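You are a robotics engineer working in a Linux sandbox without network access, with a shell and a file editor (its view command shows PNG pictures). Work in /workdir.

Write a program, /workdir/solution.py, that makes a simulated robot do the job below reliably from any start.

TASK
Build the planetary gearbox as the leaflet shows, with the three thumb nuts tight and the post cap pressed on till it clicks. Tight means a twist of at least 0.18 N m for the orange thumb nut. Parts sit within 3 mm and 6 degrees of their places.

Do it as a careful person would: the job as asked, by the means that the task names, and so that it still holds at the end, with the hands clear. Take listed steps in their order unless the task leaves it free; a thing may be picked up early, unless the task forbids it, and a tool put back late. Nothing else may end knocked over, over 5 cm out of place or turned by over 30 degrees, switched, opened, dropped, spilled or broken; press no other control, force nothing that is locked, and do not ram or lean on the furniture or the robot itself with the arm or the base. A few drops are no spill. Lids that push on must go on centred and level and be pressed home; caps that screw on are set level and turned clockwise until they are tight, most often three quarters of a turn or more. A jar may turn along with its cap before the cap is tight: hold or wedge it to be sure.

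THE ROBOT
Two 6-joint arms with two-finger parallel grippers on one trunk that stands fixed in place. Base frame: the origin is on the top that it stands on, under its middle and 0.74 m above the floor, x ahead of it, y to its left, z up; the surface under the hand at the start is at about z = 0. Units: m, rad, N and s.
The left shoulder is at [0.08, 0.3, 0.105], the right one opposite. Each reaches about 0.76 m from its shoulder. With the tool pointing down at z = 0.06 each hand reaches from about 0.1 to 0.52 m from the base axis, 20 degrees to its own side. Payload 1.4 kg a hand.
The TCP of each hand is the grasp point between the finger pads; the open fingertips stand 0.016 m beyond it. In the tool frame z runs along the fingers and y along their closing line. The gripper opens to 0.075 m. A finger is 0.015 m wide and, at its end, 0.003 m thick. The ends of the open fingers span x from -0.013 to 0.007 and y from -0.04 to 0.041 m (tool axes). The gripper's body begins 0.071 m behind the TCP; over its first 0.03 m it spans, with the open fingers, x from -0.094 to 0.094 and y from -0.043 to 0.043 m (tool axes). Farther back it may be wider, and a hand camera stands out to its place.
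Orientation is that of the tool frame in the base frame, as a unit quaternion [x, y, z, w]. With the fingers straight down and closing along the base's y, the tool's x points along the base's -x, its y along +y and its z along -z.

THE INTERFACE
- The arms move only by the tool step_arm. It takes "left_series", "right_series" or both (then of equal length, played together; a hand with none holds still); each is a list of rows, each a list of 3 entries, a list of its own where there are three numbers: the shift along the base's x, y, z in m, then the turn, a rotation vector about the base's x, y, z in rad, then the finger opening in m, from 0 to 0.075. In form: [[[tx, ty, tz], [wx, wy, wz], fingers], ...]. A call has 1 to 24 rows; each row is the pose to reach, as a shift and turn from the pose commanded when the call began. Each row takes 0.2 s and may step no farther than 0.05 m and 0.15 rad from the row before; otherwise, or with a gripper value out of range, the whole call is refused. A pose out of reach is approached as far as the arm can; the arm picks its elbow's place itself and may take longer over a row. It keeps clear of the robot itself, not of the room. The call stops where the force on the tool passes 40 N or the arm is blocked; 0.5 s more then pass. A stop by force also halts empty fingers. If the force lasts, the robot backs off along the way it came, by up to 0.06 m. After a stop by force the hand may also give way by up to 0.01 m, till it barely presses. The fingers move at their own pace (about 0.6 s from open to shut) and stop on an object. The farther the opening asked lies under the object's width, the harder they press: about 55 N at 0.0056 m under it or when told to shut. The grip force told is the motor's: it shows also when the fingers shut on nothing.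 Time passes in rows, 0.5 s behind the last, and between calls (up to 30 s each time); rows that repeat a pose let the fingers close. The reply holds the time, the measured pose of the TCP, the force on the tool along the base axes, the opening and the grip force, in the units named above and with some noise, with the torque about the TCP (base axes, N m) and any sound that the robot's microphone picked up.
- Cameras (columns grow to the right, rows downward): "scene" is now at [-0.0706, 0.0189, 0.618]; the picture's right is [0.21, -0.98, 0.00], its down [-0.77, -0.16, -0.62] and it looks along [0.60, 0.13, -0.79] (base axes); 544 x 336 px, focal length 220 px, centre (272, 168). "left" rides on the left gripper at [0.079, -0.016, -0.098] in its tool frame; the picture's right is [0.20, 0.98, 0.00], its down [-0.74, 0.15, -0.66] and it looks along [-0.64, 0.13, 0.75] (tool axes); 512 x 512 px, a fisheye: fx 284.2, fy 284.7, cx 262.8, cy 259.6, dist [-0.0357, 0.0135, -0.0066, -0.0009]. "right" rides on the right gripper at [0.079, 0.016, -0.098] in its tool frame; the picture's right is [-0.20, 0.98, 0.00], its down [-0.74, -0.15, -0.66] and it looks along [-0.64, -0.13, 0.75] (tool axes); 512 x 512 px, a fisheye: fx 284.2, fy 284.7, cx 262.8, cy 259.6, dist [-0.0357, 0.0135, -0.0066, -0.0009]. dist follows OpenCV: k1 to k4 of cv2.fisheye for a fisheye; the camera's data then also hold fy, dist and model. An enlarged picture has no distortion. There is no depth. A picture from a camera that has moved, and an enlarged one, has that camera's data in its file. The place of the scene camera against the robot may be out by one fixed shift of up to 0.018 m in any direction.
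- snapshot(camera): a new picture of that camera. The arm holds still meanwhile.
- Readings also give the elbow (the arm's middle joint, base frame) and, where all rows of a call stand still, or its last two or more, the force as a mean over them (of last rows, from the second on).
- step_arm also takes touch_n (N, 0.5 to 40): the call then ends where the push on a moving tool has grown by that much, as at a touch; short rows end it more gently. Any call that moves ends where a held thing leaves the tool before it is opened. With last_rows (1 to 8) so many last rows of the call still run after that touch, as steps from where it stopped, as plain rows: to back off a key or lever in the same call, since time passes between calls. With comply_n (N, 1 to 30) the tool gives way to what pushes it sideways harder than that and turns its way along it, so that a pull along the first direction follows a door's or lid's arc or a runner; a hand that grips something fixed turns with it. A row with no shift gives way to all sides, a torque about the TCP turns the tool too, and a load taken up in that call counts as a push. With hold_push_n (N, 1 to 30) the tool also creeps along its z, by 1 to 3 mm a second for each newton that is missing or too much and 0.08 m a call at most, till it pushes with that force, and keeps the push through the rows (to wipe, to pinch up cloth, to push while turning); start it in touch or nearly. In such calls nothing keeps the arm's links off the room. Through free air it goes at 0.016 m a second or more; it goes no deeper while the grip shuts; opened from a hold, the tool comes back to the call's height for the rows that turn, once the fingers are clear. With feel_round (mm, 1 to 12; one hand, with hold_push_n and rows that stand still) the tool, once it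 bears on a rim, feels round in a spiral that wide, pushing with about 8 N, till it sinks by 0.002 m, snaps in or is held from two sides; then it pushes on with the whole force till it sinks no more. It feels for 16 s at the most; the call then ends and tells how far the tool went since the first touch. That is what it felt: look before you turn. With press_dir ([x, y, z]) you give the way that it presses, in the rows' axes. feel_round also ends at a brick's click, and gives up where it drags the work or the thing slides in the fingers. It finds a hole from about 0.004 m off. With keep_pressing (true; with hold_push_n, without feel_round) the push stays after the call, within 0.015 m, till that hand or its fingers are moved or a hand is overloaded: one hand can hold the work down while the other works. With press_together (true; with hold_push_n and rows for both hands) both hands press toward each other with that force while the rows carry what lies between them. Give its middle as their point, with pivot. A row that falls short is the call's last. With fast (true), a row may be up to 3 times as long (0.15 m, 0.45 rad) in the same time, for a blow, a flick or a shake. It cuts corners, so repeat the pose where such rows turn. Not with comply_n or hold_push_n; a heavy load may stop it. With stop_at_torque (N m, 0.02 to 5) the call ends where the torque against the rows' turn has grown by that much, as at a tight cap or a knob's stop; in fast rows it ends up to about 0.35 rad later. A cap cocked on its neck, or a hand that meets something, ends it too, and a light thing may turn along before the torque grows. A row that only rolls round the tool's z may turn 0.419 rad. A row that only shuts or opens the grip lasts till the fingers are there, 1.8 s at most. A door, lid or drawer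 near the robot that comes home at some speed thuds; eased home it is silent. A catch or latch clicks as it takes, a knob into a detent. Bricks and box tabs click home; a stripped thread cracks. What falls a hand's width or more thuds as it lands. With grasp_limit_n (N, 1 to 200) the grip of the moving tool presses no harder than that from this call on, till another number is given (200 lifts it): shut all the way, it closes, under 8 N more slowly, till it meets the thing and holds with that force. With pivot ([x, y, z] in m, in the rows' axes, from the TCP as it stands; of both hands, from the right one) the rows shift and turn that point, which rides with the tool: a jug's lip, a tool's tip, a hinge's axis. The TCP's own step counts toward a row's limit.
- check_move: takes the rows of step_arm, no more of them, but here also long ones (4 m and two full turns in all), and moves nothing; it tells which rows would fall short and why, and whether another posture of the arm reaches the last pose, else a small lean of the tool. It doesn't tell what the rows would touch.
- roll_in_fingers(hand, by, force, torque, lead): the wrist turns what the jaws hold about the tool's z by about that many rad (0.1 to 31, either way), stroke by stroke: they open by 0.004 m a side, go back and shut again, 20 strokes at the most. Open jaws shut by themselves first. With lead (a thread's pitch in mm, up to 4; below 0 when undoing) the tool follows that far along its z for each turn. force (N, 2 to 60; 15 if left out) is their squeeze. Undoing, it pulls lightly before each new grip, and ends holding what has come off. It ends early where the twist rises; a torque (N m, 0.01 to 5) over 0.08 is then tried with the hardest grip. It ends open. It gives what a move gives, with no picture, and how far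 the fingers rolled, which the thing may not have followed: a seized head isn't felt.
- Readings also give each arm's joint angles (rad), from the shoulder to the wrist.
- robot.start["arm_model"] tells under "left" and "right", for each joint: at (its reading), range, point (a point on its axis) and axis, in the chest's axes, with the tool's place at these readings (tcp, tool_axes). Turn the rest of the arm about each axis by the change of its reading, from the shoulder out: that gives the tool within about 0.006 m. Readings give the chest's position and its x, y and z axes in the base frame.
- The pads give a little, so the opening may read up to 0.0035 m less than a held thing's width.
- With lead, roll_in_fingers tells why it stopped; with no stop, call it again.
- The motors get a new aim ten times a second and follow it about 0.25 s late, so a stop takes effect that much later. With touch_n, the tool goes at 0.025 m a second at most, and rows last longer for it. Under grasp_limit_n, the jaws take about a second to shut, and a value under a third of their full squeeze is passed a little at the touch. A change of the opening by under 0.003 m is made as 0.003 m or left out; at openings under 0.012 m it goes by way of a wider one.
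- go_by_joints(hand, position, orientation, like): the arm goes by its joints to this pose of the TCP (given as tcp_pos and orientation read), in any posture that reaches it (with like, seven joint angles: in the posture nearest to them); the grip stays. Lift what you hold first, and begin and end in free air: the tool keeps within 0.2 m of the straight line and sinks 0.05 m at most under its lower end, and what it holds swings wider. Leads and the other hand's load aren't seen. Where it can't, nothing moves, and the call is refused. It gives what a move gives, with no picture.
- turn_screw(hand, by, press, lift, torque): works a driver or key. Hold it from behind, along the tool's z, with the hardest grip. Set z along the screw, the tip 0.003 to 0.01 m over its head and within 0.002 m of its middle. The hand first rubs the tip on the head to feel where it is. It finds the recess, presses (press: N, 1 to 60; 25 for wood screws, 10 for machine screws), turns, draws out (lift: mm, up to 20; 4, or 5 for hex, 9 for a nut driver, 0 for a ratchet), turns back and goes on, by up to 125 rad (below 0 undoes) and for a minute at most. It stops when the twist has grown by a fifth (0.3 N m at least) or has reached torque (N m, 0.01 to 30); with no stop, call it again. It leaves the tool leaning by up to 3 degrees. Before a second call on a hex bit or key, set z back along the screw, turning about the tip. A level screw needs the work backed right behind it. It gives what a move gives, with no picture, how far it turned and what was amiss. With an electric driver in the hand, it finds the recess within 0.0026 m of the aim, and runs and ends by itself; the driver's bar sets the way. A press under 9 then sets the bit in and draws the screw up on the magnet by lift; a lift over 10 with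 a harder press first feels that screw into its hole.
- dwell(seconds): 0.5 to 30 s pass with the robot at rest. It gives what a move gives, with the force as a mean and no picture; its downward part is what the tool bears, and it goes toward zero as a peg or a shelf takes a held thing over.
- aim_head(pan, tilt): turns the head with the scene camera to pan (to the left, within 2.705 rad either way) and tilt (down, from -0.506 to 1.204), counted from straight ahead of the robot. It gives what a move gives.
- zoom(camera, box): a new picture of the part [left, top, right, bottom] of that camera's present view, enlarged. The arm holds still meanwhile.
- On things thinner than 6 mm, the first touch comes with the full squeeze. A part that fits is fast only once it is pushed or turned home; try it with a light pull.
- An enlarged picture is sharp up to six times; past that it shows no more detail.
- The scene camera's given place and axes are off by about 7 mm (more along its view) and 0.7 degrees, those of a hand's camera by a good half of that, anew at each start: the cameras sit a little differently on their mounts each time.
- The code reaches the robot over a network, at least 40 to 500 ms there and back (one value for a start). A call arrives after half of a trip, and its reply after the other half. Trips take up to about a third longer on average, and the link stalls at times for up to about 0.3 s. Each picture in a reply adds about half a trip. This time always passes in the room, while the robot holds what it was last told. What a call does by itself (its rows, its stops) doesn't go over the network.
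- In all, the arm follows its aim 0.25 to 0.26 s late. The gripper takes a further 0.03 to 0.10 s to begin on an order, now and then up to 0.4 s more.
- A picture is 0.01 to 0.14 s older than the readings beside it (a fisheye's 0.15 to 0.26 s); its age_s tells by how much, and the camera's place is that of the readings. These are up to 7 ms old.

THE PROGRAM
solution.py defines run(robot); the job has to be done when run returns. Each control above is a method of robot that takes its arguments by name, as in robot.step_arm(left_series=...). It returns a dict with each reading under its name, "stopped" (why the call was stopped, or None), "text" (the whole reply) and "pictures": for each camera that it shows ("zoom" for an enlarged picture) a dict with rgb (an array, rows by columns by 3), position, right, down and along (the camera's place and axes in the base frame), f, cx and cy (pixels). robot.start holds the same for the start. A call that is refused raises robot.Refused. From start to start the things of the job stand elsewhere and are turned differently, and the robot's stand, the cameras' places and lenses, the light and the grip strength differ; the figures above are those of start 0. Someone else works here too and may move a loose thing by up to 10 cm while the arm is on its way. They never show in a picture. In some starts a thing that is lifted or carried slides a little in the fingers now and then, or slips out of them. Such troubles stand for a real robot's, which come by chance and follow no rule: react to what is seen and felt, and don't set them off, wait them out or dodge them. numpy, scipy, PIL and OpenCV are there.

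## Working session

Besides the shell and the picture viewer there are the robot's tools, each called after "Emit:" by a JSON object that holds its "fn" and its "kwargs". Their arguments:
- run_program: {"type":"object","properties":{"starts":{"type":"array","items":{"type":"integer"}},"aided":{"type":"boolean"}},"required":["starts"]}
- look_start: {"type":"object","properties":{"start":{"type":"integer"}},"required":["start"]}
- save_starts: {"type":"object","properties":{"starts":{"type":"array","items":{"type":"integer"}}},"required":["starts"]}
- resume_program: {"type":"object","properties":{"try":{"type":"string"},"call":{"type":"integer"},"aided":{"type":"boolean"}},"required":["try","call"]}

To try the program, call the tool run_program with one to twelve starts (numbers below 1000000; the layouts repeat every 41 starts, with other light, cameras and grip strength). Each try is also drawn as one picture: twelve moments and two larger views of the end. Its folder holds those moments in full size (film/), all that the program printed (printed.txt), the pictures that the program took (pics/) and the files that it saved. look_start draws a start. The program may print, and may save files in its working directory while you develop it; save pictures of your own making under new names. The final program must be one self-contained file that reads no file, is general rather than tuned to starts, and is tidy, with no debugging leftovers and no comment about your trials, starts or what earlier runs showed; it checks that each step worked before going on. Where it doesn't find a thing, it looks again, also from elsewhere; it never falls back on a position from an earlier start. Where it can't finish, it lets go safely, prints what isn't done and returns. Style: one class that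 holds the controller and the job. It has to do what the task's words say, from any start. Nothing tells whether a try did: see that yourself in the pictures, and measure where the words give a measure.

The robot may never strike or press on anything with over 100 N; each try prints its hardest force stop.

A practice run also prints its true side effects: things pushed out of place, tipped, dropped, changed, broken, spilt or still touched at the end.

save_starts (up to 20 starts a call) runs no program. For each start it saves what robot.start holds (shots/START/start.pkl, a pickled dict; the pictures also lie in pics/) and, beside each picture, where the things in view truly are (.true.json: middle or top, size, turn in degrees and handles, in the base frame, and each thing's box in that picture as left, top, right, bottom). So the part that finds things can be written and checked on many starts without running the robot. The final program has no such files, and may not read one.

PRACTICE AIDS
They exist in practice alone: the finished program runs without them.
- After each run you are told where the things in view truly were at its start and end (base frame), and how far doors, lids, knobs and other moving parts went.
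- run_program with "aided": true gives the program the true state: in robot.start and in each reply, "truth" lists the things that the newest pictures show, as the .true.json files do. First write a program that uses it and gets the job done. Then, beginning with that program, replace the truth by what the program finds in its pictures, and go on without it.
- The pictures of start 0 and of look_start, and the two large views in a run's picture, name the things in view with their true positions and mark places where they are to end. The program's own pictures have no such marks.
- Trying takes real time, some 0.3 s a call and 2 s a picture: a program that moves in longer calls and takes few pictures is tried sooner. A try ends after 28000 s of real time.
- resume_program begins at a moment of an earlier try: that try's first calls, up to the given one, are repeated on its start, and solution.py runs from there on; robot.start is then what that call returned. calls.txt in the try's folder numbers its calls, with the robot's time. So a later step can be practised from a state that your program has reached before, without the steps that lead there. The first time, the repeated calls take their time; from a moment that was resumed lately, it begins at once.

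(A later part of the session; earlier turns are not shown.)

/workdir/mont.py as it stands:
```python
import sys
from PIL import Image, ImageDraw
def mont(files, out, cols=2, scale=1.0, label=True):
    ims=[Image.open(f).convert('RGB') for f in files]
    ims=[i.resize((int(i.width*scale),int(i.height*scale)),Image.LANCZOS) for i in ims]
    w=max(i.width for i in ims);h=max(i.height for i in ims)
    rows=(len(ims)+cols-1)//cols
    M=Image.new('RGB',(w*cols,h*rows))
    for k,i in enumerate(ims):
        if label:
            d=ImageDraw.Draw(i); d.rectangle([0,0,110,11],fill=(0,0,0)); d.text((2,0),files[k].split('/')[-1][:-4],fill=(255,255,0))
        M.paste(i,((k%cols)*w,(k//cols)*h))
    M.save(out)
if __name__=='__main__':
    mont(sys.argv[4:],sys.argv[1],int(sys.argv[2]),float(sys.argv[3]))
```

```bash
cd /workdir; cat shots/1/pics/000_scene.true.json | head -c 1500; echo; python3 mont.py /tmp/m.png 3 1.0 shots/{0,1,2,3,4,5,6,7,8}/pics/000_scene.png; python3 mont.py /tmp/m2.png 3 1.0 shots/{9,10,11,12,13,14,15}/pics/000_scene.png
python3 - <<'EOF'
import pickle, json
for s in range(16):
    d=pickle.load(open(f'/workdir/shots/{s}/start.pkl','rb'))
    T={}
    for c in ('scene','left','right'):
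        j=json.load(open(f'/workdir/shots/{s}/pics/000_{c}.true.json'))
        if isinstance(j,dict): j=j.get('things',j)
        for t in j:
            T[(t['name'],tuple(t['centre']))]=t
    print(s, d['left_tcp_pos'], d['right_tcp_pos'], d['head pan, tilt'], d['pictures']['scene']['position'], d['pictures']['scene']['f'])
    print('   ', '; '.join(f"{k[0].split()[-1] if 'gear' not in k[0] else k[0].split()[0]} {k[1][0]:.2f},{k[1][1]:.2f},{k[1][2]:.3f} {t['yaw']:.0f}" for k,t in sorted(T.items())))
EOF
```

```text
{"time_s": 0.0, "things": [{"name": "gearbox base", "centre": [0.266, 0.024, 0.045], "size": [0.14, 0.134, 0.089], "yaw": 168.0, "tilt": 0, "foot_top_z": [0.0, 0.089], "box": [255, 163, 315, 228]}, {"name": "sealed bearing", "centre": [0.208, 0.347, 0.005], "size": [0.03, 0.03, 0.009], "yaw": -136.0, "tilt": 0, "foot_top_z": [0.0, 0.009], "box": [161, 194, 174, 204]}, {"name": "planet carrier", "centre": [0.201, 0.201, 0.016], "size": [0.068, 0.061, 0.031], "yaw": 66.0, "tilt": 0, "foot_top_z": [0.0, 0.031], "box": [201, 197, 226, 224]}, {"name": "ring gear", "centre": [0.354, 0.207, 0.024], "size": [0.124, 0.126, 0.048], "yaw": 3.0, "tilt": 0, "foot_top_z": [0.0, 0.048], "box": [208, 141, 251, 183]}, {"name": "planet gear", "centre": [0.097, 0.098, 0.014], "size": [0.034, 0.034, 0.027], "yaw": 11.0, "tilt": 0, "foot_top_z": [0.0, 0.027], "box": [239, 246, 253, 262]}, {"name": "planet gear", "centre": [0.125, -0.096, 0.014], "size": [0.034, 0.034, 0.027], "yaw": 31.0, "tilt": 0, "foot_top_z": [0.0, 0.027], "box": [321, 248, 336, 263]}, {"name": "planet gear", "centre": [0.399, 0.08, 0.014], "size": [0.034, 0.034, 0.027], "yaw": -149.0, "tilt": 0, "foot_top_z": [0.0, 0.027], "box": [268, 152, 279, 163]}, {"name": "sun gear", "centre": [0.11, 0.193, 0.025],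 "size": [0.033, 0.033, 0.05], "yaw": -157.0, "tilt": 0, "foot_top_z": [0.0, 0.05], "box": [202, 232, 217, 250]}, {"name": "three-armed cover", "centre": [0.382, -0.223, 0.004], "size": [0.126, 0.112, 0.008], "yaw": -167.0, "
0 [0.3998, 0.2964, 0.1307] [0.3993, -0.2972, 0.1305] [0.208, 0.906] [-0.0706  0.0189  0.618 ] 219.8
    module 0.40,-0.28,0.019 -90; gearbox 0.41,0.01,0.045 -179; crank 0.34,0.28,0.018 84; nut 0.11,-0.17,0.008 164; nut 0.18,0.08,0.008 62; nut 0.21,0.03,0.008 -112; carrier 0.29,0.17,0.016 -156; planet 0.07,0.16,0.014 63; planet 0.25,0.47,0.014 -177; planet 0.43,0.25,0.014 36; cap 0.37,0.21,0.008 122; ring 0.40,0.40,0.024 6; bearing 0.22,0.31,0.005 -121; sun 0.15,-0.02,0.025 -165; cover 0.33,-0.17,0.004 -172; fuse 0.40,-0.35,0.017 -90
1 [0.3995, 0.2967, 0.1304] [0.3998, -0.297, 0.1307] [0.155, 0.949] [-0.0732  0.0136  0.6141] 243.0
    module 0.34,-0.38,0.019 -90; module 0.40,-0.38,0.019 -90; gearbox 0.27,0.02,0.045 168; crank 0.24,-0.14,0.018 48; nut 0.11,-0.03,0.008 80; nut 0.14,-0.23,0.008 38; nut 0.39,-0.07,0.008 102; carrier 0.20,0.20,0.016 66; planet 0.10,0.10,0.014 11; planet 0.12,-0.10,0.014 31; planet 0.40,0.08,0.014 -149; cap 0.27,0.36,0.008 -174; ring 0.35,0.21,0.024 3; bearing 0.21,0.35,0.005 -136; sun 0.11,0.19,0.025 -157; cover 0.38,-0.22,0.004 -167
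2 [0.4, 0.2967, 0.1303] [0.3995, -0.2972, 0.131] [0.14, 1.1] [-0.0858  0.0105  0.6018] 251.9
    module 0.29,-0.33,0.019 -90; module 0.34,-0.33,0.019 -90; gearbox 0.23,0.10,0.045 -87; crank 0.11,-0.02,0.018 92; nut 0.06,-0.10,0.008 129; nut 0.20,-0.09,0.008 54; nut 0.41,-0.00,0.008 -12; planet 0.09,0.17,0.014 -148; planet 0.17,0.25,0.014 -164; planet 0.40,0.05,0.014 -134; cap 0.29,-0.03,0.008 -87; module 0.40,-0.40,0.024 -90; ring 0.35,0.32,0.024 -9; bearing 0.36,-0.03,0.005 60; sun 0.26,-0.26,0.025 169; cover 0.35,-0.14,0.004 -85
3 [0.1572, 0.537, 0.1294] [0.3993, -0.2967, 0.1305] [0.614, 0.965] [-0.0892  0.0499  0.6127] 248.2
    base 0.26,-0.32,0.025 -90; cover 0.41,-0.32,0.034 -90; gearbox 0.30,0.33,0.045 -89; crank 0.42,0.20,0.018 -30; nut 0.19,0.03,0.008 143; nut 0.21,0.10,0.008 160; nut 0.44,0.27,0.008 -133; carrier 0.28,0.48,0.016 105; planet 0.09,0.58,0.014 54; planet 0.15,0.34,0.014 -170; planet 0.16,0.47,0.014 142; cap -0.00,0.42,0.008 -171; ring 0.41,0.60,0.024 -76; bearing 0.39,0.49,0.005 -154; sun 0.25,0.18,0.025 180; cover 0.38,0.08,0.004 -11
4 [0.3998, 0.296, 0.1213] [0.3999, -0.297, 0.1305] [0.66, 1.011] [-0.0945  0.0508  0.6088] 266.6
    cover 0.46,-0.37,0.034 -90; gearbox 0.33,0.25,0.045 -92; crank 0.23,0.10,0.018 -71; nut 0.20,0.33,0.008 -84; nut 0.24,0.02,0.008 155; nut 0.53,0.19,0.008 138; carrier 0.47,0.26,0.016 -2; planet 0.18,0.21,0.014 -179; planet 0.18,0.53,0.014 26; cap 0.38,0.44,0.008 -62; ring 0.46,0.54,0.024 -4; bearing 0.43,0.40,0.005 50; sun 0.32,-0.07,0.025 74; plug 0.40,-0.20,0.019 -90; cover 0.47,0.08,0.004 -110; fuse 0.45,-0.20,0.017 -90
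5 [0.3997, 0.2959, 0.134] [0.3996, -0.2964, 0.1305] [0.4, 0.972] [-0.0807  0.0334  0.6121] 205.9
    gearbox 0.31,0.20,0.045 -98; crank 0.27,0.02,0.018 103; nut 0.08,0.16,0.008 -107; nut 0.26,-0.04,0.008 -13; nut 0.45,0.13,0.008 13; carrier 0.17,0.27,0.016 -108; planet 0.12,0.51,0.014 -114; planet 0.24,0.39,0.014 166; planet 0.31,0.54,0.014 -11; cap 0.43,0.30,0.008 36; module 0.45,-0.25,0.024 -90; ring 0.41,0.42,0.024 86; bearing 0.29,0.45,0.005 103; sun 0.47,0.21,0.025 153; cover 0.39,-0.06,0.004 157; fuse 0.40,-0.25,0.017 -90
6 [0.3993, 0.2967, 0.1253] [0.3997, -0.2968, 0.1308] [-0.143, 1.051] [-0.0814 -0.0114  0.6057] 211.6
    module 0.29,-0.38,0.019 -90; module 0.34,-0.38,0.019 -90; module 0.40,-0.38,0.019 -90; gearbox 0.29,0.04,0.045 -76; crank 0.16,-0.19,0.018 158; nut 0.24,-0.10,0.008 93; nut 0.44,-0.05,0.008 125; carrier 0.15,0.01,0.016 -105; planet 0.16,0.13,0.014 82; planet 0.26,0.24,0.014 -27; planet 0.28,0.32,0.014 77; cap 0.33,-0.09,0.008 28; ring 0.39,0.27,0.024 88; bearing 0.15,0.21,0.005 -125; sun 0.17,-0.10,0.025 158; cover 0.36,-0.21,0.004 43
7 [0.3994, 0.2963, 0.1227] [0.3995, -0.297, 0.1305] [0.054, 1.028] [-0.0786  0.0044  0.6074] 275.1
    module 0.34,-0.38,0.019 -90; module 0.40,-0.38,0.019 -90; gearbox 0.29,0.00,0.045 -95; crank 0.24,-0.15,0.018 61; nut 0.15,-0.05,0.008 -148; nut 0.17,-0.21,0.008 -158; nut 0.28,-0.24,0.008 107; carrier 0.45,-0.08,0.016 48; planet 0.13,0.03,0.014 175; planet 0.17,0.26,0.014 72; planet 0.44,0.16,0.014 53; cap 0.28,0.16,0.008 -174; ring 0.37,0.31,0.024 31; bearing 0.16,0.17,0.005 77; sun 0.45,0.06,0.025 167; cover 0.43,-0.26,0.004 133
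8 [0.3999, 0.2966, 0.1334] [0.4, -0.2969, 0.1308] [0.199, 0.944] [-0.0734  0.0174  0.6145] 261.1
    module 0.40,-0.33,0.019 -90; module 0.45,-0.33,0.019 -90; gearbox 0.40,0.03,0.045 125; crank 0.21,0.03,0.018 -33; nut 0.11,-0.06,0.008 -148; nut 0.21,-0.21,0.008 8; nut 0.24,-0.28,0.008 -41; carrier 0.32,0.19,0.016 34; planet 0.13,0.42,0.014 -7; planet 0.20,0.20,0.014 174; planet 0.44,0.17,0.014 -89; cap 0.33,0.29,0.008 119; ring 0.47,0.35,0.024 8; bearing 0.23,0.36,0.005 -52; sun 0.13,0.09,0.025 -70; cover 0.42,-0.23,0.004 96
9 [0.3995, 0.2964, 0.1311] [0.3999, -0.2968, 0.1308] [0.119, 1.054] [-0.0814  0.0093  0.6054] 223.8
    module 0.40,-0.38,0.019 -90; module 0.45,-0.38,0.019 -90; gearbox 0.37,0.03,0.045 -87; crank 0.45,-0.16,0.018 -17; nut 0.13,-0.19,0.008 -12; nut 0.24,-0.17,0.008 -124; nut 0.26,-0.01,0.008 177; carrier 0.15,-0.04,0.016 155; planet 0.17,0.17,0.014 -111; planet 0.21,0.27,0.014 -152; planet 0.37,0.37,0.014 -107; cap 0.37,-0.16,0.008 -44; ring 0.43,0.23,0.024 36; bearing 0.48,0.02,0.005 92; sun 0.20,0.09,0.025 -150; cover 0.34,-0.28,0.004 90
10 [0.3994, 0.2962, 0.1259] [0.3994, -0.2972, 0.1305] [0.391, 0.834] [-0.0708  0.0368  0.6247] 278.7
    cover 0.46,-0.37,0.034 -90; gearbox 0.37,0.28,0.045 -84; crank 0.28,0.08,0.018 119; nut 0.21,0.22,0.008 -147; nut 0.47,0.00,0.008 15; nut 0.51,0.26,0.008 25; carrier 0.23,0.31,0.016 37; planet 0.12,0.48,0.014 97; planet 0.30,0.58,0.014 159; planet 0.50,0.33,0.014 -53; cap 0.30,0.41,0.008 49; ring 0.43,0.52,0.024 -119; sun 0.32,-0.00,0.025 41; plug 0.40,-0.20,0.019 -90; cover 0.45,0.11,0.004 17; fuse 0.45,-0.20,0.017 -90
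11 [0.157, 0.5366, 0.1301] [0.399, -0.297, 0.1309] [0.557, 1.016] [-0.09    0.0435  0.6085] 222.5
    cover 0.46,-0.37,0.034 -90; gearbox 0.43,0.36,0.045 176; crank 0.27,0.09,0.018 -72; nut 0.13,0.15,0.008 -117; nut 0.20,0.15,0.008 119; nut 0.44,0.19,0.008 93; carrier 0.23,0.49,0.016 86; planet 0.11,0.50,0.014 129; planet 0.31,0.48,0.014 -58; planet 0.34,0.21,0.014 -78; cap 0.25,0.35,0.008 -80; ring 0.54,0.57,0.024 164; bearing 0.23,0.21,0.005 -158; sun 0.37,-0.08,0.025 -3; plug 0.40,-0.20,0.019 -90; cover 0.43,0.09,0.004 -83
12 [0.399, 0.2966, 0.1309] [0.3997, -0.2968, 0.1306] [0.305, 1.089] [-0.0875  0.0229  0.6026] 201.0
    gearbox 0.38,0.14,0.045 -56; crank 0.28,-0.04,0.018 30; nut 0.18,0.05,0.008 92; nut 0.25,-0.12,0.008 31; nut 0.36,-0.04,0.008 140; carrier 0.28,0.33,0.016 -79; planet 0.14,0.17,0.014 14; planet 0.20,0.48,0.014 149; planet 0.25,0.08,0.014 178; relay 0.34,-0.30,0.019 -90; ring 0.45,0.35,0.024 69; bearing 0.27,0.41,0.005 96; sun 0.13,0.02,0.025 119; plug 0.40,-0.30,0.019 -90; cover 0.47,-0.05,0.004 -91; fuse 0.45,-0.30,0.017 -90
13 [0.3997, 0.296, 0.1302] [0.3996, -0.2968, 0.1305] [0.33, 0.977] [-0.0789  0.0278  0.6116] 229.1
    module 0.40,-0.33,0.019 -90; module 0.45,-0.33,0.019 -90; gearbox 0.33,0.09,0.045 -92; crank 0.27,-0.23,0.018 118; nut 0.10,-0.02,0.008 88; nut 0.18,-0.01,0.008 -112; nut 0.47,0.07,0.008 -59; carrier 0.16,0.20,0.016 -51; planet 0.18,0.36,0.014 32; planet 0.32,0.41,0.014 -7; planet 0.48,0.24,0.014 -143; cap 0.24,0.20,0.008 119; ring 0.44,0.36,0.024 3; bearing 0.48,-0.03,0.005 177; sun 0.24,-0.03,0.025 134; cover 0.37,-0.07,0.004 -14
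14 [0.157, 0.5366, 0.1317] [0.3993, -0.297, 0.1307] [0.604, 1.04] [-0.0939  0.0456  0.6065] 233.1
    cover 0.46,-0.37,0.034 -90; gearbox 0.32,0.26,0.045 176; crank 0.15,0.12,0.018 -86; nut 0.15,0.22,0.008 150; nut 0.16,0.05,0.008 -104; nut 0.31,0.10,0.008 31; carrier 0.28,0.45,0.016 37; planet 0.17,0.41,0.014 -164; planet 0.21,0.59,0.014 28; planet 0.43,0.35,0.014 -161; cap 0.50,0.32,0.008 -135; ring 0.43,0.49,0.024 -21; bearing 0.10,0.50,0.005 20; sun 0.19,0.35,0.025 178; plug 0.40,-0.20,0.019 -90; cover 0.46,0.08,0.004 -83
15 [0.399, 0.2965, 0.1284] [0.3998, -0.2966, 0.1307] [0.321, 1.059] [-0.0854  0.0249  0.6049] 256.7
    gearbox 0.33,0.18,0.045 -86; crank 0.31,0.00,0.018 -10; nut 0.28,-0.05,0.008 -8; nut 0.41,0.04,0.008 17; nut 0.48,0.03,0.008 34; carrier 0.27,0.47,0.016 155; planet 0.16,0.28,0.014 171; planet 0.29,0.31,0.014 -72; planet 0.30,0.38,0.014 109; cap 0.49,0.21,0.008 -132; ring 0.45,0.42,0.024 -84; bearing 0.14,0.18,0.005 172; sun 0.24,0.07,0.025 -146; plug 0.40,-0.30,0.019 -90; cover 0.15,-0.08,0.004 -161; fuse 0.45,-0.30,0.017 -90
```

View /tmp/m.png

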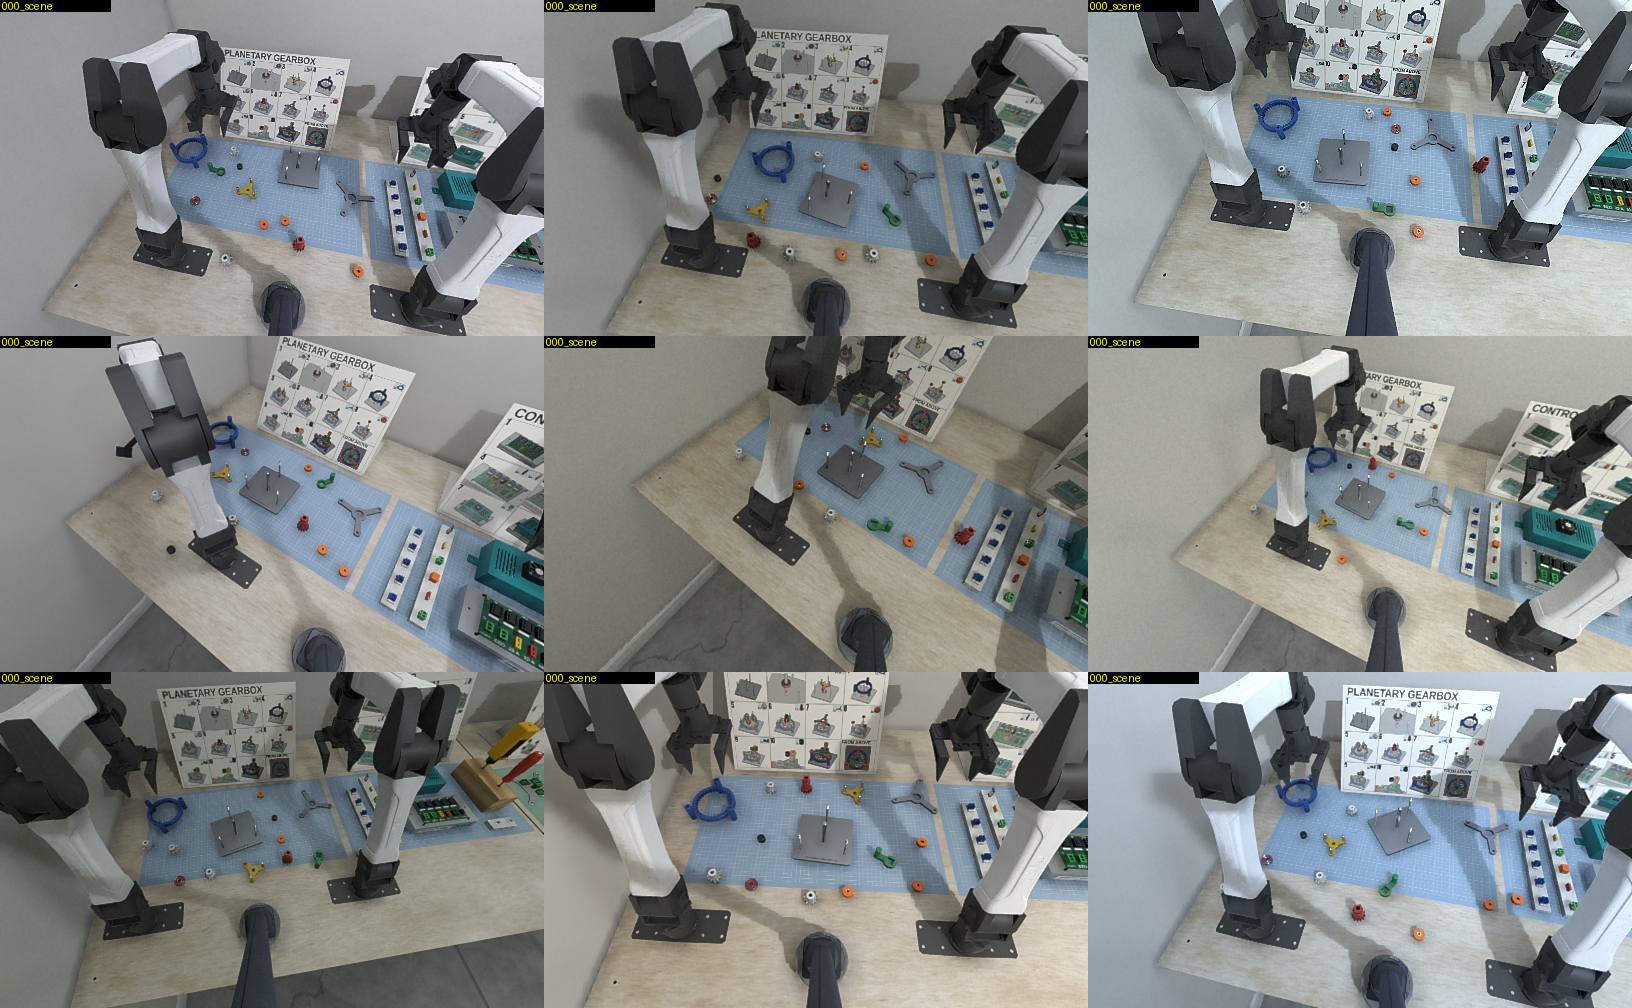

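View /tmp/m2.png

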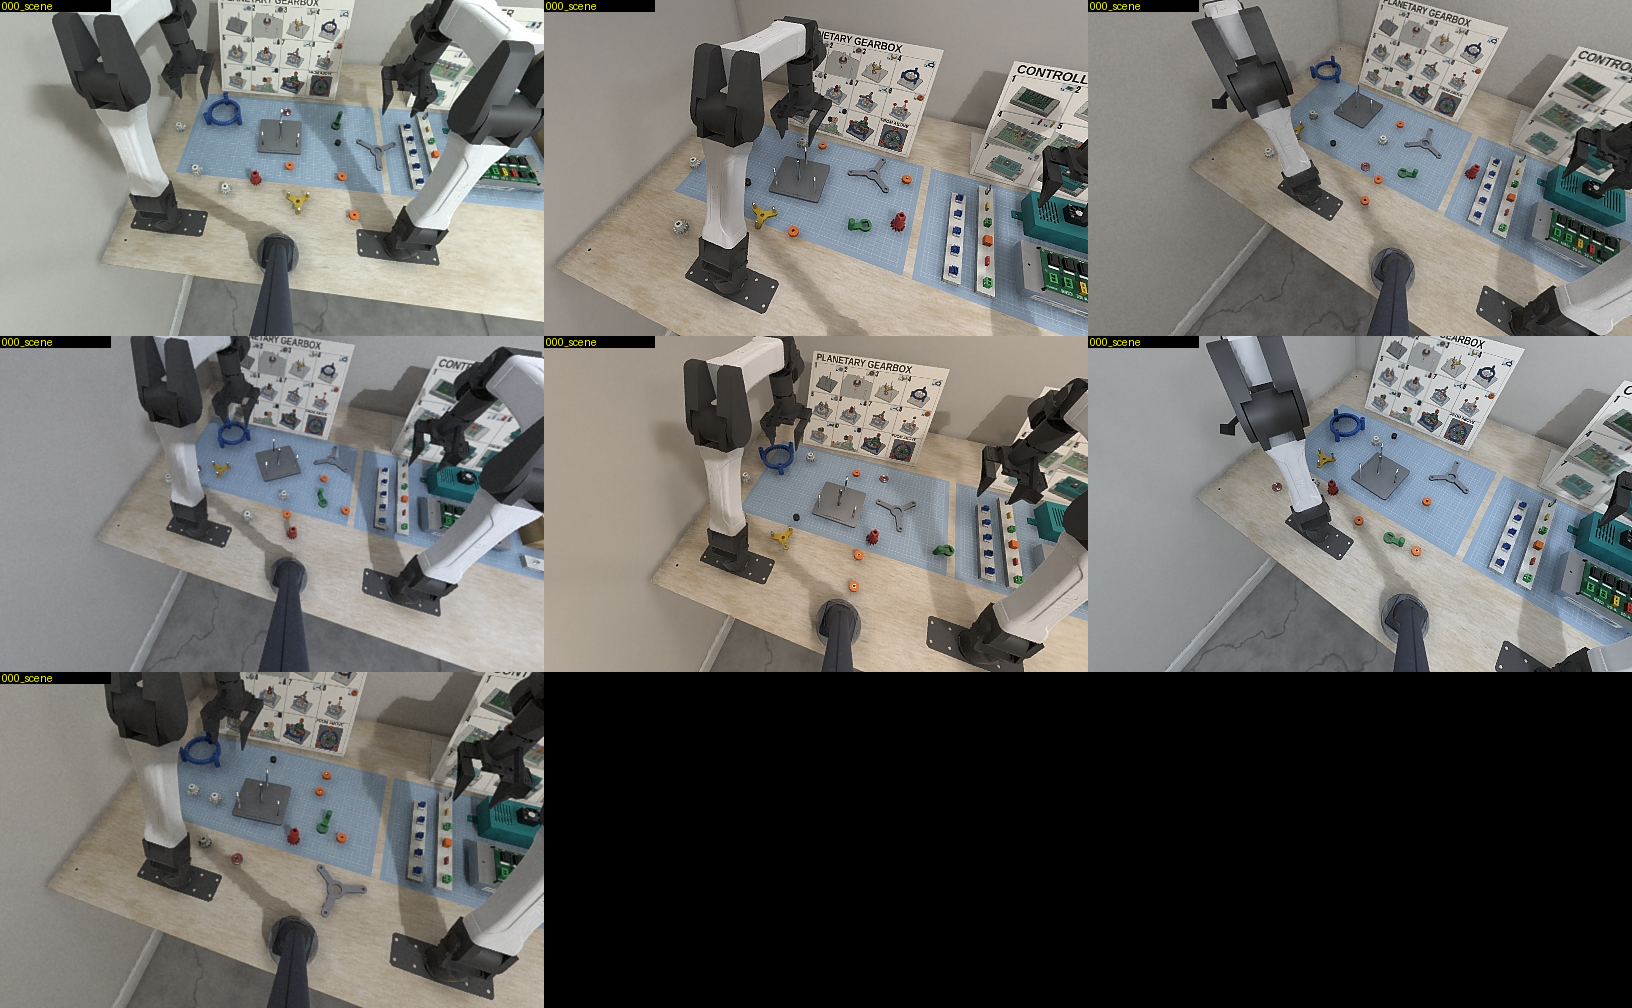

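```bash
mkdir -p /workdir/dev /workdir/data; cd /workdir; mv mont.py dev/; cat > dev/kin.py <<'EOF'
import numpy as np, time, pickle, os
from scipy.spatial.transform import Rotation as Rot
def rv(v): return Rot.from_rotvec(np.asarray(v,float)).as_matrix()
def lg(R): return Rot.from_matrix(R).as_rotvec()
def T_(R,p):
    T=np.eye(4);T[:3,:3]=R;T[:3,3]=p;return T
DOWN=np.diag([-1.,1.,-1.])
def tool(p,yaw=0,tilt=0):
    return T_(rv([0,0,yaw])@rv([0,-tilt,0])@DOWN,p)
IDX=[0,1,3,4,5,6]
class Arm:
    def __init__(s,start,side):
        m=start['arm_model'][side]; c=np.array(start['chest position'])
        s.at=np.array(m['at'])[IDX]; s.rng=np.array(m['range'])[IDX]
        s.pt=np.array(m['point'])[IDX]+c; s.ax=np.array(m['axis'])[IDX]; s.ax/=np.linalg.norm(s.ax,axis=1)[:,None]
        s.T0=T_(Rot.from_matrix(np.array(m['tool_axes']).T).as_matrix(),np.array(m['tcp'])+c)
    def fk(s,q,jac=False):
        T=np.eye(4); P=[];A=[]
        for i in range(6):
            P.append(T[:3,:3]@s.pt[i]+T[:3,3]);A.append(T[:3,:3]@s.ax[i])
            R=rv(s.ax[i]*(q[i]-s.at[i])); T=T@T_(R,s.pt[i]-R@s.pt[i])
        T=T@s.T0
        if jac:
            P=np.array(P);A=np.array(A)
            return T,np.vstack([np.cross(A,T[:3,3]-P).T,A.T])
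        return T
    def ik(s,T,q=None,n=60):
        q=np.array(s.at if q is None else q,float)
        for i in range(n):
            F,J=s.fk(q,True)
            e=np.r_[T[:3,3]-F[:3,3],lg(T[:3,:3]@F[:3,:3].T)]
            if np.abs(e).max()<1e-7:break
            d=np.linalg.solve(J.T@J+1e-6*np.eye(6),J.T@e); d*=min(1,0.3/np.abs(d).max())
            q=q+d
        ok=np.abs(e).max()<1e-5 and np.all(q>s.rng[:,0]) and np.all(q<s.rng[:,1])
        return q,ok
def pose(r,side): return T_(Rot.from_quat(r[side+'_orientation']).as_matrix(),r[side+'_tcp_pos'])
def joints(r,side): return np.array(r[side+'_joint angles'])[IDX]
class Dev:
    def __init__(s,robot,name):
        s.robot=robot;s.r=robot.start;s.log=[];s.name=name
        s.arm={k:Arm(robot.start,k) for k in ('left','right')} if 'arm_model' in robot.start else None
        s.cmd={k:pose(s.r,k) for k in ('left','right')}
        s.w={k:s.r[k+'_width'] for k in ('left','right')}
        s.log.append(('start',{},robot.start,None,0))
    def call(s,fn,tag=None,**kw):
        t=time.time();r=getattr(s.robot,fn)(**kw)
        if 'left_tcp_pos' in r: s.r=r
        s.log.append((fn,dict(kw,tag=tag),r,{k:v.copy() for k,v in s.cmd.items()},time.time()-t))
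        return r
    def rows(s,side,Ts,w=None,tag=None,**kw):
        if w is not None: s.w[side]=w
        C=s.cmd[side]
        rows=[[list(map(float,T[:3,3]-C[:3,3])),list(map(float,lg(T[:3,:3]@C[:3,:3].T))),float(s.w[side])] for T in Ts]
        s.cmd[side]=Ts[-1].copy()
        return s.call('step_arm',tag=tag,**{side+'_series':rows},**kw)
    def go(s,side,T,w=None,step=0.03,rot=0.12,hold=1,tag=None,**kw):
        C=s.cmd[side].copy();d=T[:3,3]-C[:3,3];a=lg(T[:3,:3]@C[:3,:3].T)
        n=int(max(1,np.ceil(np.linalg.norm(d)/step),np.ceil(np.linalg.norm(a)/rot)))
        Ts=[T_(rv(a*(i/n))@C[:3,:3],C[:3,3]+d*i/n) for i in range(1,n+1)]+[T]*hold
        for i in range(0,len(Ts),24): r=s.rows(side,Ts[i:i+24],w,tag,**kw)
        return r
    def save(s):
        pickle.dump(s.log,open(f'{s.name}.pkl','wb'))
EOF
cat > solution.py <<'EOF'
import sys,os; sys.path.insert(0,'/workdir/dev')
from kin import *
def run(robot):
    print(os.getcwd(), os.listdir('.'), os.cpu_count())
    d=Dev(robot,'exp1')
    L='left'
    r=d.go(L,tool([0.33,0.25,0.12],-0.2,0.2)); print(r['text'], list(r.get('pictures',{})), d.log[-1][-1])
    r=d.call('snapshot',camera='left'); print(r['text'], d.log[-1][-1])
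    r=d.call('zoom',camera='left',box=[200,150,328,278]); print(r['text'], d.log[-1][-1]);print({a:(b if a!='rgb' else b.shape) for a,b in r['pictures']['zoom'].items()})
    r=d.call('zoom',camera='left',box=[20,150,148,278]); print(r['text'], d.log[-1][-1]);print({a:(b if a!='rgb' else b.shape) for a,b in r['pictures']['zoom'].items()})
    r=d.call('zoom',camera='left',box=[100,50,400,278]); print(r['text'], d.log[-1][-1]);print({a:(b if a!='rgb' else b.shape) for a,b in r['pictures']['zoom'].items()})
    r=d.call('check_move',left_series=[[[0.3,0,0],[0,0,0],0.05],[[-0.25,0.05,-0.1],[0,0,0],0.05],[[0.0,0,0],[0,0,0],0.05]]); print({k:v for k,v in r.items() if k!='truth'})
    r=d.go(L,tool([0.33,0.25,0.12],-0.2,0.2),w=0.0,hold=5); print(r['text'])
    r=d.call('zoom',camera='left',box=[200,150,328,278])
    r=d.call('snapshot',camera='left')
    r=d.call('dwell',seconds=0.5); print(r['text'],d.log[-1][-1])
    r=d.call('aim_head',pan=0.3,tilt=1.0); print(r['text'],list(r.get('pictures',{})),d.log[-1][-1])
    r=d.go(L,tool([0.33,0.25,0.12],-0.2,0.2),w=0.075,hold=5)
    a=d.arm[L]
    for fn,kw,r,cmd,dt in d.log[1:]:
        if 'left_tcp_pos' in r:
            P=pose(r,L);F=a.fk(joints(r,L))
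            print(fn,round(dt,2),'cmd-meas',np.round((cmd[L][:3,3]-P[:3,3])*1e3,1),np.round(np.degrees(lg(cmd[L][:3,:3]@P[:3,:3].T)),2),'fk-meas',np.round((F[:3,3]-P[:3,3])*1e3,1))
    d.save()
EOF
```

```text
(no output)
```

Emit:
{"fn": "run_program", "kwargs": {"starts": [0]}}

```text
start 0: the program ran to its end; ended at 11 s after 12 calls; force stops 0; side effects: none; picture: runs/003_start0/film.png
truly, at the start (base frame, m): gearbox base middle [0.408, 0.011, 0.045], turned -179.0 degrees; sealed bearing middle [0.22, 0.308, 0.005], turned -121.0 degrees; planet carrier middle [0.286, 0.167, 0.016], turned -156.0 degrees; ring gear middle [0.396, 0.404, 0.024], turned 6.0 degrees; planet gear middle [0.433, 0.251, 0.014], turned 36.0 degrees; planet gear middle [0.074, 0.157, 0.014], turned 63.0 degrees; planet gear middle [0.247, 0.473, 0.014], turned -177.0 degrees; sun gear middle [0.15, -0.02, 0.025], turned -165.0 degrees; three-armed cover middle [0.331, -0.175, 0.004], turned -172.0 degrees; hand crank middle [0.343, 0.282, 0.018], turned 84.0 degrees; orange thumb nut middle [0.207, 0.027, 0.008], turned -112.0 degrees; orange thumb nut middle [0.114, -0.171, 0.008], turned 164.0 degrees; orange thumb nut middle [0.185, 0.083, 0.008], turned 62.0 degrees; post cap middle [0.374, 0.212, 0.008], turned 122.0 degrees; driver module middle [0.395, -0.283, 0.019], turned -90.0 degrees; yellow fuse middle [0.395, -0.348, 0.017], turned -90.0 degrees
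truly, at the end (base frame, m): gearbox base middle [0.408, 0.011, 0.045], turned -179.0 degrees; sealed bearing middle [0.22, 0.308, 0.005], turned -121.0 degrees; planet carrier middle [0.286, 0.167, 0.016], turned -156.0 degrees; ring gear middle [0.396, 0.404, 0.024], turned 6.0 degrees; planet gear middle [0.433, 0.251, 0.014], turned 36.0 degrees; planet gear middle [0.074, 0.157, 0.014], turned 63.0 degrees; planet gear middle [0.247, 0.473, 0.014], turned -177.0 degrees; sun gear middle [0.15, -0.02, 0.025], turned -165.0 degrees; three-armed cover middle [0.331, -0.175, 0.004], turned -172.0 degrees; hand crank middle [0.343, 0.282, 0.018], turned 84.0 degrees; orange thumb nut middle [0.207, 0.027, 0.008], turned -112.0 degrees; orange thumb nut middle [0.114, -0.171, 0.008], turned 164.0 degrees; orange thumb nut middle [0.185, 0.083, 0.008], turned 62.0 degrees; post cap middle [0.374, 0.212, 0.008], turned 122.0 degrees; driver module middle [0.395, -0.283, 0.019], turned -90.0 degrees; yellow fuse middle [0.395, -0.348, 0.017], turned -90.0 degrees
 [0.004, 1.0, 0.004, 0.004]
right_wrist_force: [0.0, 0.6, -0.1]
right_mean force: [-0.17, 0.0, -0.08]
right_moment: [0.0, -0.01, 0.02]
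right_width: 0.075
right_finger_force: 0.1
right_joint angles: [0.003, 0.435, 0.0, 1.272, 1.429, 1.564, 0.012]
right_elbow: [0.191, -0.299, 0.345]
left joints allow a turn about the tool's z of: [2.094, -2.094]
chest position: [0.0001, -0.0002, 0.1049]
chest axes: [[1.0, 0.0, 0.0], [0.0, 1.0, 0.0], [0.0, 0.0, 1.0]]
head pan, tilt: [0.208, 0.906]
t: 7.1
left_tcp_pos: [0.3292, 0.2497, 0.1189]
left_orientation: [0.098, 0.99, -0.012, 0.097]
left_wrist_force: [0.5, -1.1, 0.1]
left_mean force: [1.18, -0.14, 0.59]
left_moment: [-0.03, 0.01, -0.01]
left_width: 0.0
left_finger_force: 42.2
left_joint angles: [0.183, -0.007, 0.0, 1.84, 1.114, 1.564, -0.014]
left_elbow: [0.078, 0.2971, 0.369]
right_tcp_pos: [0.3993, -0.2971, 0.1305]
right_orientation: [0.004, 1.0, 0.004, 0.004]
right_wrist_force: [0.4, 0.3, 0.8]
right_mean force: [-0.28, 0.06, -0.01]
right_moment: [-0.02, -0.02, -0.01]
right_width: 0.075
right_finger_force: 0.0
right_joint angles: [0.003, 0.435, 0.0, 1.272, 1.429, 1.564, 0.012]
right_elbow: [0.191, -0.299, 0.345]
chest position: [0.0001, -0.0002, 0.1049]
chest axes: [[1.0, 0.0, 0.0], [0.0, 1.0, 0.0], [0.0, 0.0, 1.0]]
head pan, tilt: [0.208, 0.906] 0.4173915386199951
t: 8.4
left_tcp_pos: [0.3291, 0.2497, 0.1189]
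left_orientation: [0.098, 0.99, -0.012, 0.097]
left_wrist_force: [0.9, -0.4, 1.0]
left_moment: [-0.02, 0.03, -0.04]
left_width: 0.0
left_finger_force: 42.7
left_joint angles: [0.183, -0.007, 0.0, 1.84, 1.114, 1.564, -0.014]
left_elbow: [0.078, 0.2971, 0.369]
right_tcp_pos: [0.3993, -0.2971, 0.1305]
right_orientation: [0.004, 1.0, 0.004, 0.004]
right_wrist_force: [-1.4, -0.6, -0.5]
right_moment: [0.01, -0.03, -0.02]
right_width: 0.075
right_finger_force: 0.1
right_joint angles: [0.003, 0.435, 0.0, 1.272, 1.429, 1.564, 0.012]
right_elbow: [0.191, -0.299, 0.345]
chest position: [0.0001, -0.0002, 0.1049]
chest axes: [[1.0, 0.0, 0.0], [0.0, 1.0, 0.0], [0.0, 0.0, 1.0]]
head pan, tilt: [0.3, 1.002] [] 0.4122798442840576
step_arm 0.5 cmd-meas [1.9 0.6 0.9] [ 0.54 -0.68 -0.21] fk-meas [-0.4 -0.4  0.1]
step_arm 0.73 cmd-meas [0.8 0.3 1. ] [ 0.22 -0.29 -0.13] fk-meas [-0.2 -0.6  0.2]
dwell 0.42 cmd-meas [0.8 0.3 1.1] [ 0.22 -0.29 -0.13] fk-meas [-0.1 -0.3  0.3]
aim_head 0.41 cmd-meas [0.9 0.3 1.1] [ 0.22 -0.29 -0.13] fk-meas [-0.  -0.3  0.3]
step_arm 0.72 cmd-meas [1.  0.  1.2] [ 0.23 -0.29 -0.24] fk-meas [-0.2 -0.6  0.6]
```

```bash
cd /workdir; ls runs runs/003_start0 runs/003_start0/pics; head -c 5000 runs/003_start0/printed.txt; ls -la /workdir
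```

```text
runs:
001_start0
003_start0

runs/003_start0:
calls.txt
exp1.pkl
film
film.png
pics
printed.txt
solution.py

runs/003_start0/pics:
000_left.json
000_left.png
000_right.json
000_right.png
000_scene.json
000_scene.png
002_left.json
002_left.png
003_zoom.json
003_zoom.png
004_zoom.json
004_zoom.png
005_zoom.json
005_zoom.png
009_zoom.json
009_zoom.png
010_left.json
010_left.png
/workdir/runs/003_start0 ['.link', 'solution.py', 'printed.txt', 'pics'] 2
t: 1.4
left_tcp_pos: [0.3281, 0.2494, 0.1191]
left_orientation: [0.097, 0.991, -0.015, 0.094]
left_wrist_force: [2.1, -1.2, 0.3]
left_moment: [-0.01, 0.03, 0.05]
left_width: 0.075
left_finger_force: 0.0
left_joint angles: [0.18, -0.007, 0.0, 1.84, 1.119, 1.555, -0.014]
left_elbow: [0.078, 0.2971, 0.369]
right_tcp_pos: [0.3993, -0.2971, 0.1305]
right_orientation: [0.004, 1.0, 0.004, 0.004]
right_wrist_force: [0.0, -0.8, -0.5]
right_moment: [0.03, 0.01, 0.02]
right_width: 0.075
right_finger_force: 0.1
right_joint angles: [0.003, 0.435, 0.0, 1.272, 1.429, 1.564, 0.012]
right_elbow: [0.191, -0.299, 0.345]
left joints allow a turn about the tool's z of: [2.094, -2.094]
chest position: [0.0001, -0.0002, 0.1049]
chest axes: [[1.0, 0.0, 0.0], [0.0, 1.0, 0.0], [0.0, 0.0, 1.0]]
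head pan, tilt: [0.208, 0.906] [] 0.49821972846984863
taken 0.6576817035675049
3.70 times; it has an f, cx and cy of its own 0.4937405586242676
{'position': array([0.2315, 0.2532, 0.1999]), 'right': array([-0.0027,  0.9987, -0.0512]), 'down': array([0.6168, 0.0419, 0.786 ]), 'along': array([ 0.7871, -0.0294, -0.6161]), 'f': 1052.9, 'cx': 250.8, 'cy': 440.2, 'age_s': 0.176, 'rgb': (512, 512, 3)}
2.05 times; it has an f, cx and cy of its own 0.4892842769622803
{'position': array([0.2315, 0.2532, 0.1999]), 'right': array([-0.0027,  0.9987, -0.0512]), 'down': array([0.6168, 0.0418, 0.786 ]), 'along': array([ 0.7871, -0.0294, -0.6161]), 'f': 581.3, 'cx': 762.2, 'cy': 401.2, 'age_s': 0.195, 'rgb': (512, 512, 3)}
1.15 times; it has an f, cx and cy of its own 0.4687461853027344
{'position': array([0.2315, 0.2532, 0.1999]), 'right': array([-0.0026,  0.9987, -0.0511]), 'down': array([0.6168, 0.0418, 0.786 ]), 'along': array([ 0.7871, -0.0294, -0.6161]), 'f': 326.5, 'cx': 285.3, 'cy': 427.3, 'age_s': 0.191, 'rgb': (512, 512, 3)}
{'stopped': None, 'text': 'left hand would fall short: row 1, 2, 3 (row 1: joint 4 at its end (1 is at the shoulder); short by 0.105 m and 0.0 rad; another posture of the arm reaches the last pose)', 'left hand would fall short': 'row 1, 2, 3 (row 1: joint 4 at its end (1 is at the shoulder); short by 0.105 m and 0.0 rad; another posture of the arm reaches the last pose)', 'pictures': {}}
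t: 5.3
left_tcp_pos: [0.3292, 0.2497, 0.119]
left_orientation: [0.098, 0.99, -0.012, 0.097]
left_wrist_force: [0.8, 0.1, 1.1]
left_mean force: [1.15, 0.02, 0.08]
left_moment: [-0.04, 0.02, -0.03]
left_width: 0.0
left_finger_force: 42.0
left_joint angles: [0.183, -0.007, 0.0, 1.84, 1.114, 1.562, -0.014]
left_elbow: [0.078, 0.2971, 0.369]
right_tcp_pos: [0.3993, -0.2971, 0.1305]
right_orientation: [0.004, 1.0, 0.004, 0.004]
right_wrist_force: [0.0, 0.6, -0.1]
right_mean force: [-0.17, 0.0, -0.08]
right_moment: [0.0, -0.01, 0.02]
right_width: 0.075
right_finger_force: 0.1
right_joint angles: [0.003, 0.435, 0.0, 1.272, 1.429, 1.564, 0.012]
right_elbow: [0.191, -0.299, 0.345]
left joints allow a turn about the tool's z of: [2.094, -2.094]
chest position: [0.0001, -0.0002, 0.1049]
chest axes: [[1.0, 0.0, 0.0], [0.0, 1.0, 0.0], [0.0, 0.0, 1.0]]
head pan, tilt: [0.208, 0.906]
t: 7.1
left_tcp_pos: [0.3292, 0.2497, 0.1189]
left_orientation: [0.098, 0.99, -0.012, 0.097]
left_wrist_force: [0.5, -1.1, 0.1]
left_mean force: [1.18, -0.14, 0.59]
left_moment: [-0.03, 0.01, -0.01]
left_width: 0.0
left_finger_force: 42.2
left_joint angles: [0.183, -0.007, 0.0, 1.84, 1.114, 1.564, -0.014]
left_elbow: [0.078, 0.2971, 0.369]
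right_tcp_pos: [0.3993, -0.2971, 0.1305]
right_orientation: [0.004, 1.0, 0.004, 0.004]
right_wrist_force: [0.4, 0.3, 0.8]
right_mean force: [-0.28, 0.06, -0.01]
right_moment: [-0.02, -0.02, -0.01]
right_width: 0.075
right_finger_force: 0.0
right_joint angles: [0.003, 0.435, 0.0, 1.272, 1.429, 1.564, 0.012]
right_elbow: [0.191, -0.299, 0.345]
chest position: [0.0001, -0.0002, 0.1049]
chest axes: [[1.0, 0.0, 0.0], [0.0, 1.0, 0.0], [0.0, 0.0, 1.0]]
head pan, tilt: [0.208, 0.906] 0.4173915386199951
t: 8.4
left_tcp_pos: [0.3291, 0.2497, 0.1189]
left_orientation: [0.098, 0.99, -0.012, 0.097]
left_wrist_force: [0.9, -0.4, 1.0]
left_moment: [-0.02, 0.03, -0.04]
left_width: 0.0
left_finger_force: 42.7
left_joint angles: [0.183, -0.007, 0.0, 1.84, 1.114, 1.564, -0.014]
left_elbow: [0.078, 0.2971, 0.369]
right_tcp_pos: [0.3993, -0.2971, 0.1305]
right_orientation: [0.004, 1.0, 0.004, 0.004]
right_wrist_force: [-1.4, -0.6, -0.5]
right_moment: [0.01, -0.03, -0.02]
right_width: 0.075
right_finger_force: 0.1
right_joint angles: [0.003, 0.435, 0.0, 1.272, 1.429, 1.564, 0.012]
right_elbow: [0.191, -0.299, 0.345]
chest position: [0.0001, -0.0002, 0.1049]
chest axes: [[1.0, 0.0, 0.0], [0.0, 1.0, 0.0], [0.0, 0.0, 1.0]]
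head pan, tilt: [0.3, 1.002] [] 0.4122798442840576
step_arm 0.5 cmd-meas [1.9 0.6 0.9] [ 0.54 -0.68 -0.21] fk-meas [-0.4 -0.4  0.1]
step_arm 0.73 cmd-meas [0.8 0.3 1. ] [ 0.22 -0.29 -0.13] fk-meas [-0.2 -0.6  0.2]
dwell 0.42 cmd-meas [0.8 0.3 1.1] [ 0.22 -0.29 -0.13] fk-meas [-0total 36
drwxr-xr-x  8 agent agent 4096 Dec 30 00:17 .
drwxr-xr-x 22 root  root  4096 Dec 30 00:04 ..
drwxr-xr-x  2 agent agent 4096 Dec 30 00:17 data
drwxr-xr-x  3 agent agent 4096 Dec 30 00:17 dev
drwxr-xr-x  2 agent agent 4096 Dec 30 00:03 pics
drwxr-xr-x  4 agent agent 4096 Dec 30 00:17 runs
drwxr-xr-x 18 agent agent 4096 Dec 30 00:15 shots
-rw-r--r--  1 agent agent 1762 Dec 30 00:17 solution.py
drwxr-xr-x  3 agent agent 4096 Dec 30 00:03 start0
```

```bash
cd /workdir; python3 dev/mont.py /tmp/m.png 3 1.0 runs/003_start0/pics/{002_left,003_zoom,004_zoom,005_zoom,009_zoom,010_left}.png
```

```text
(no output)
```

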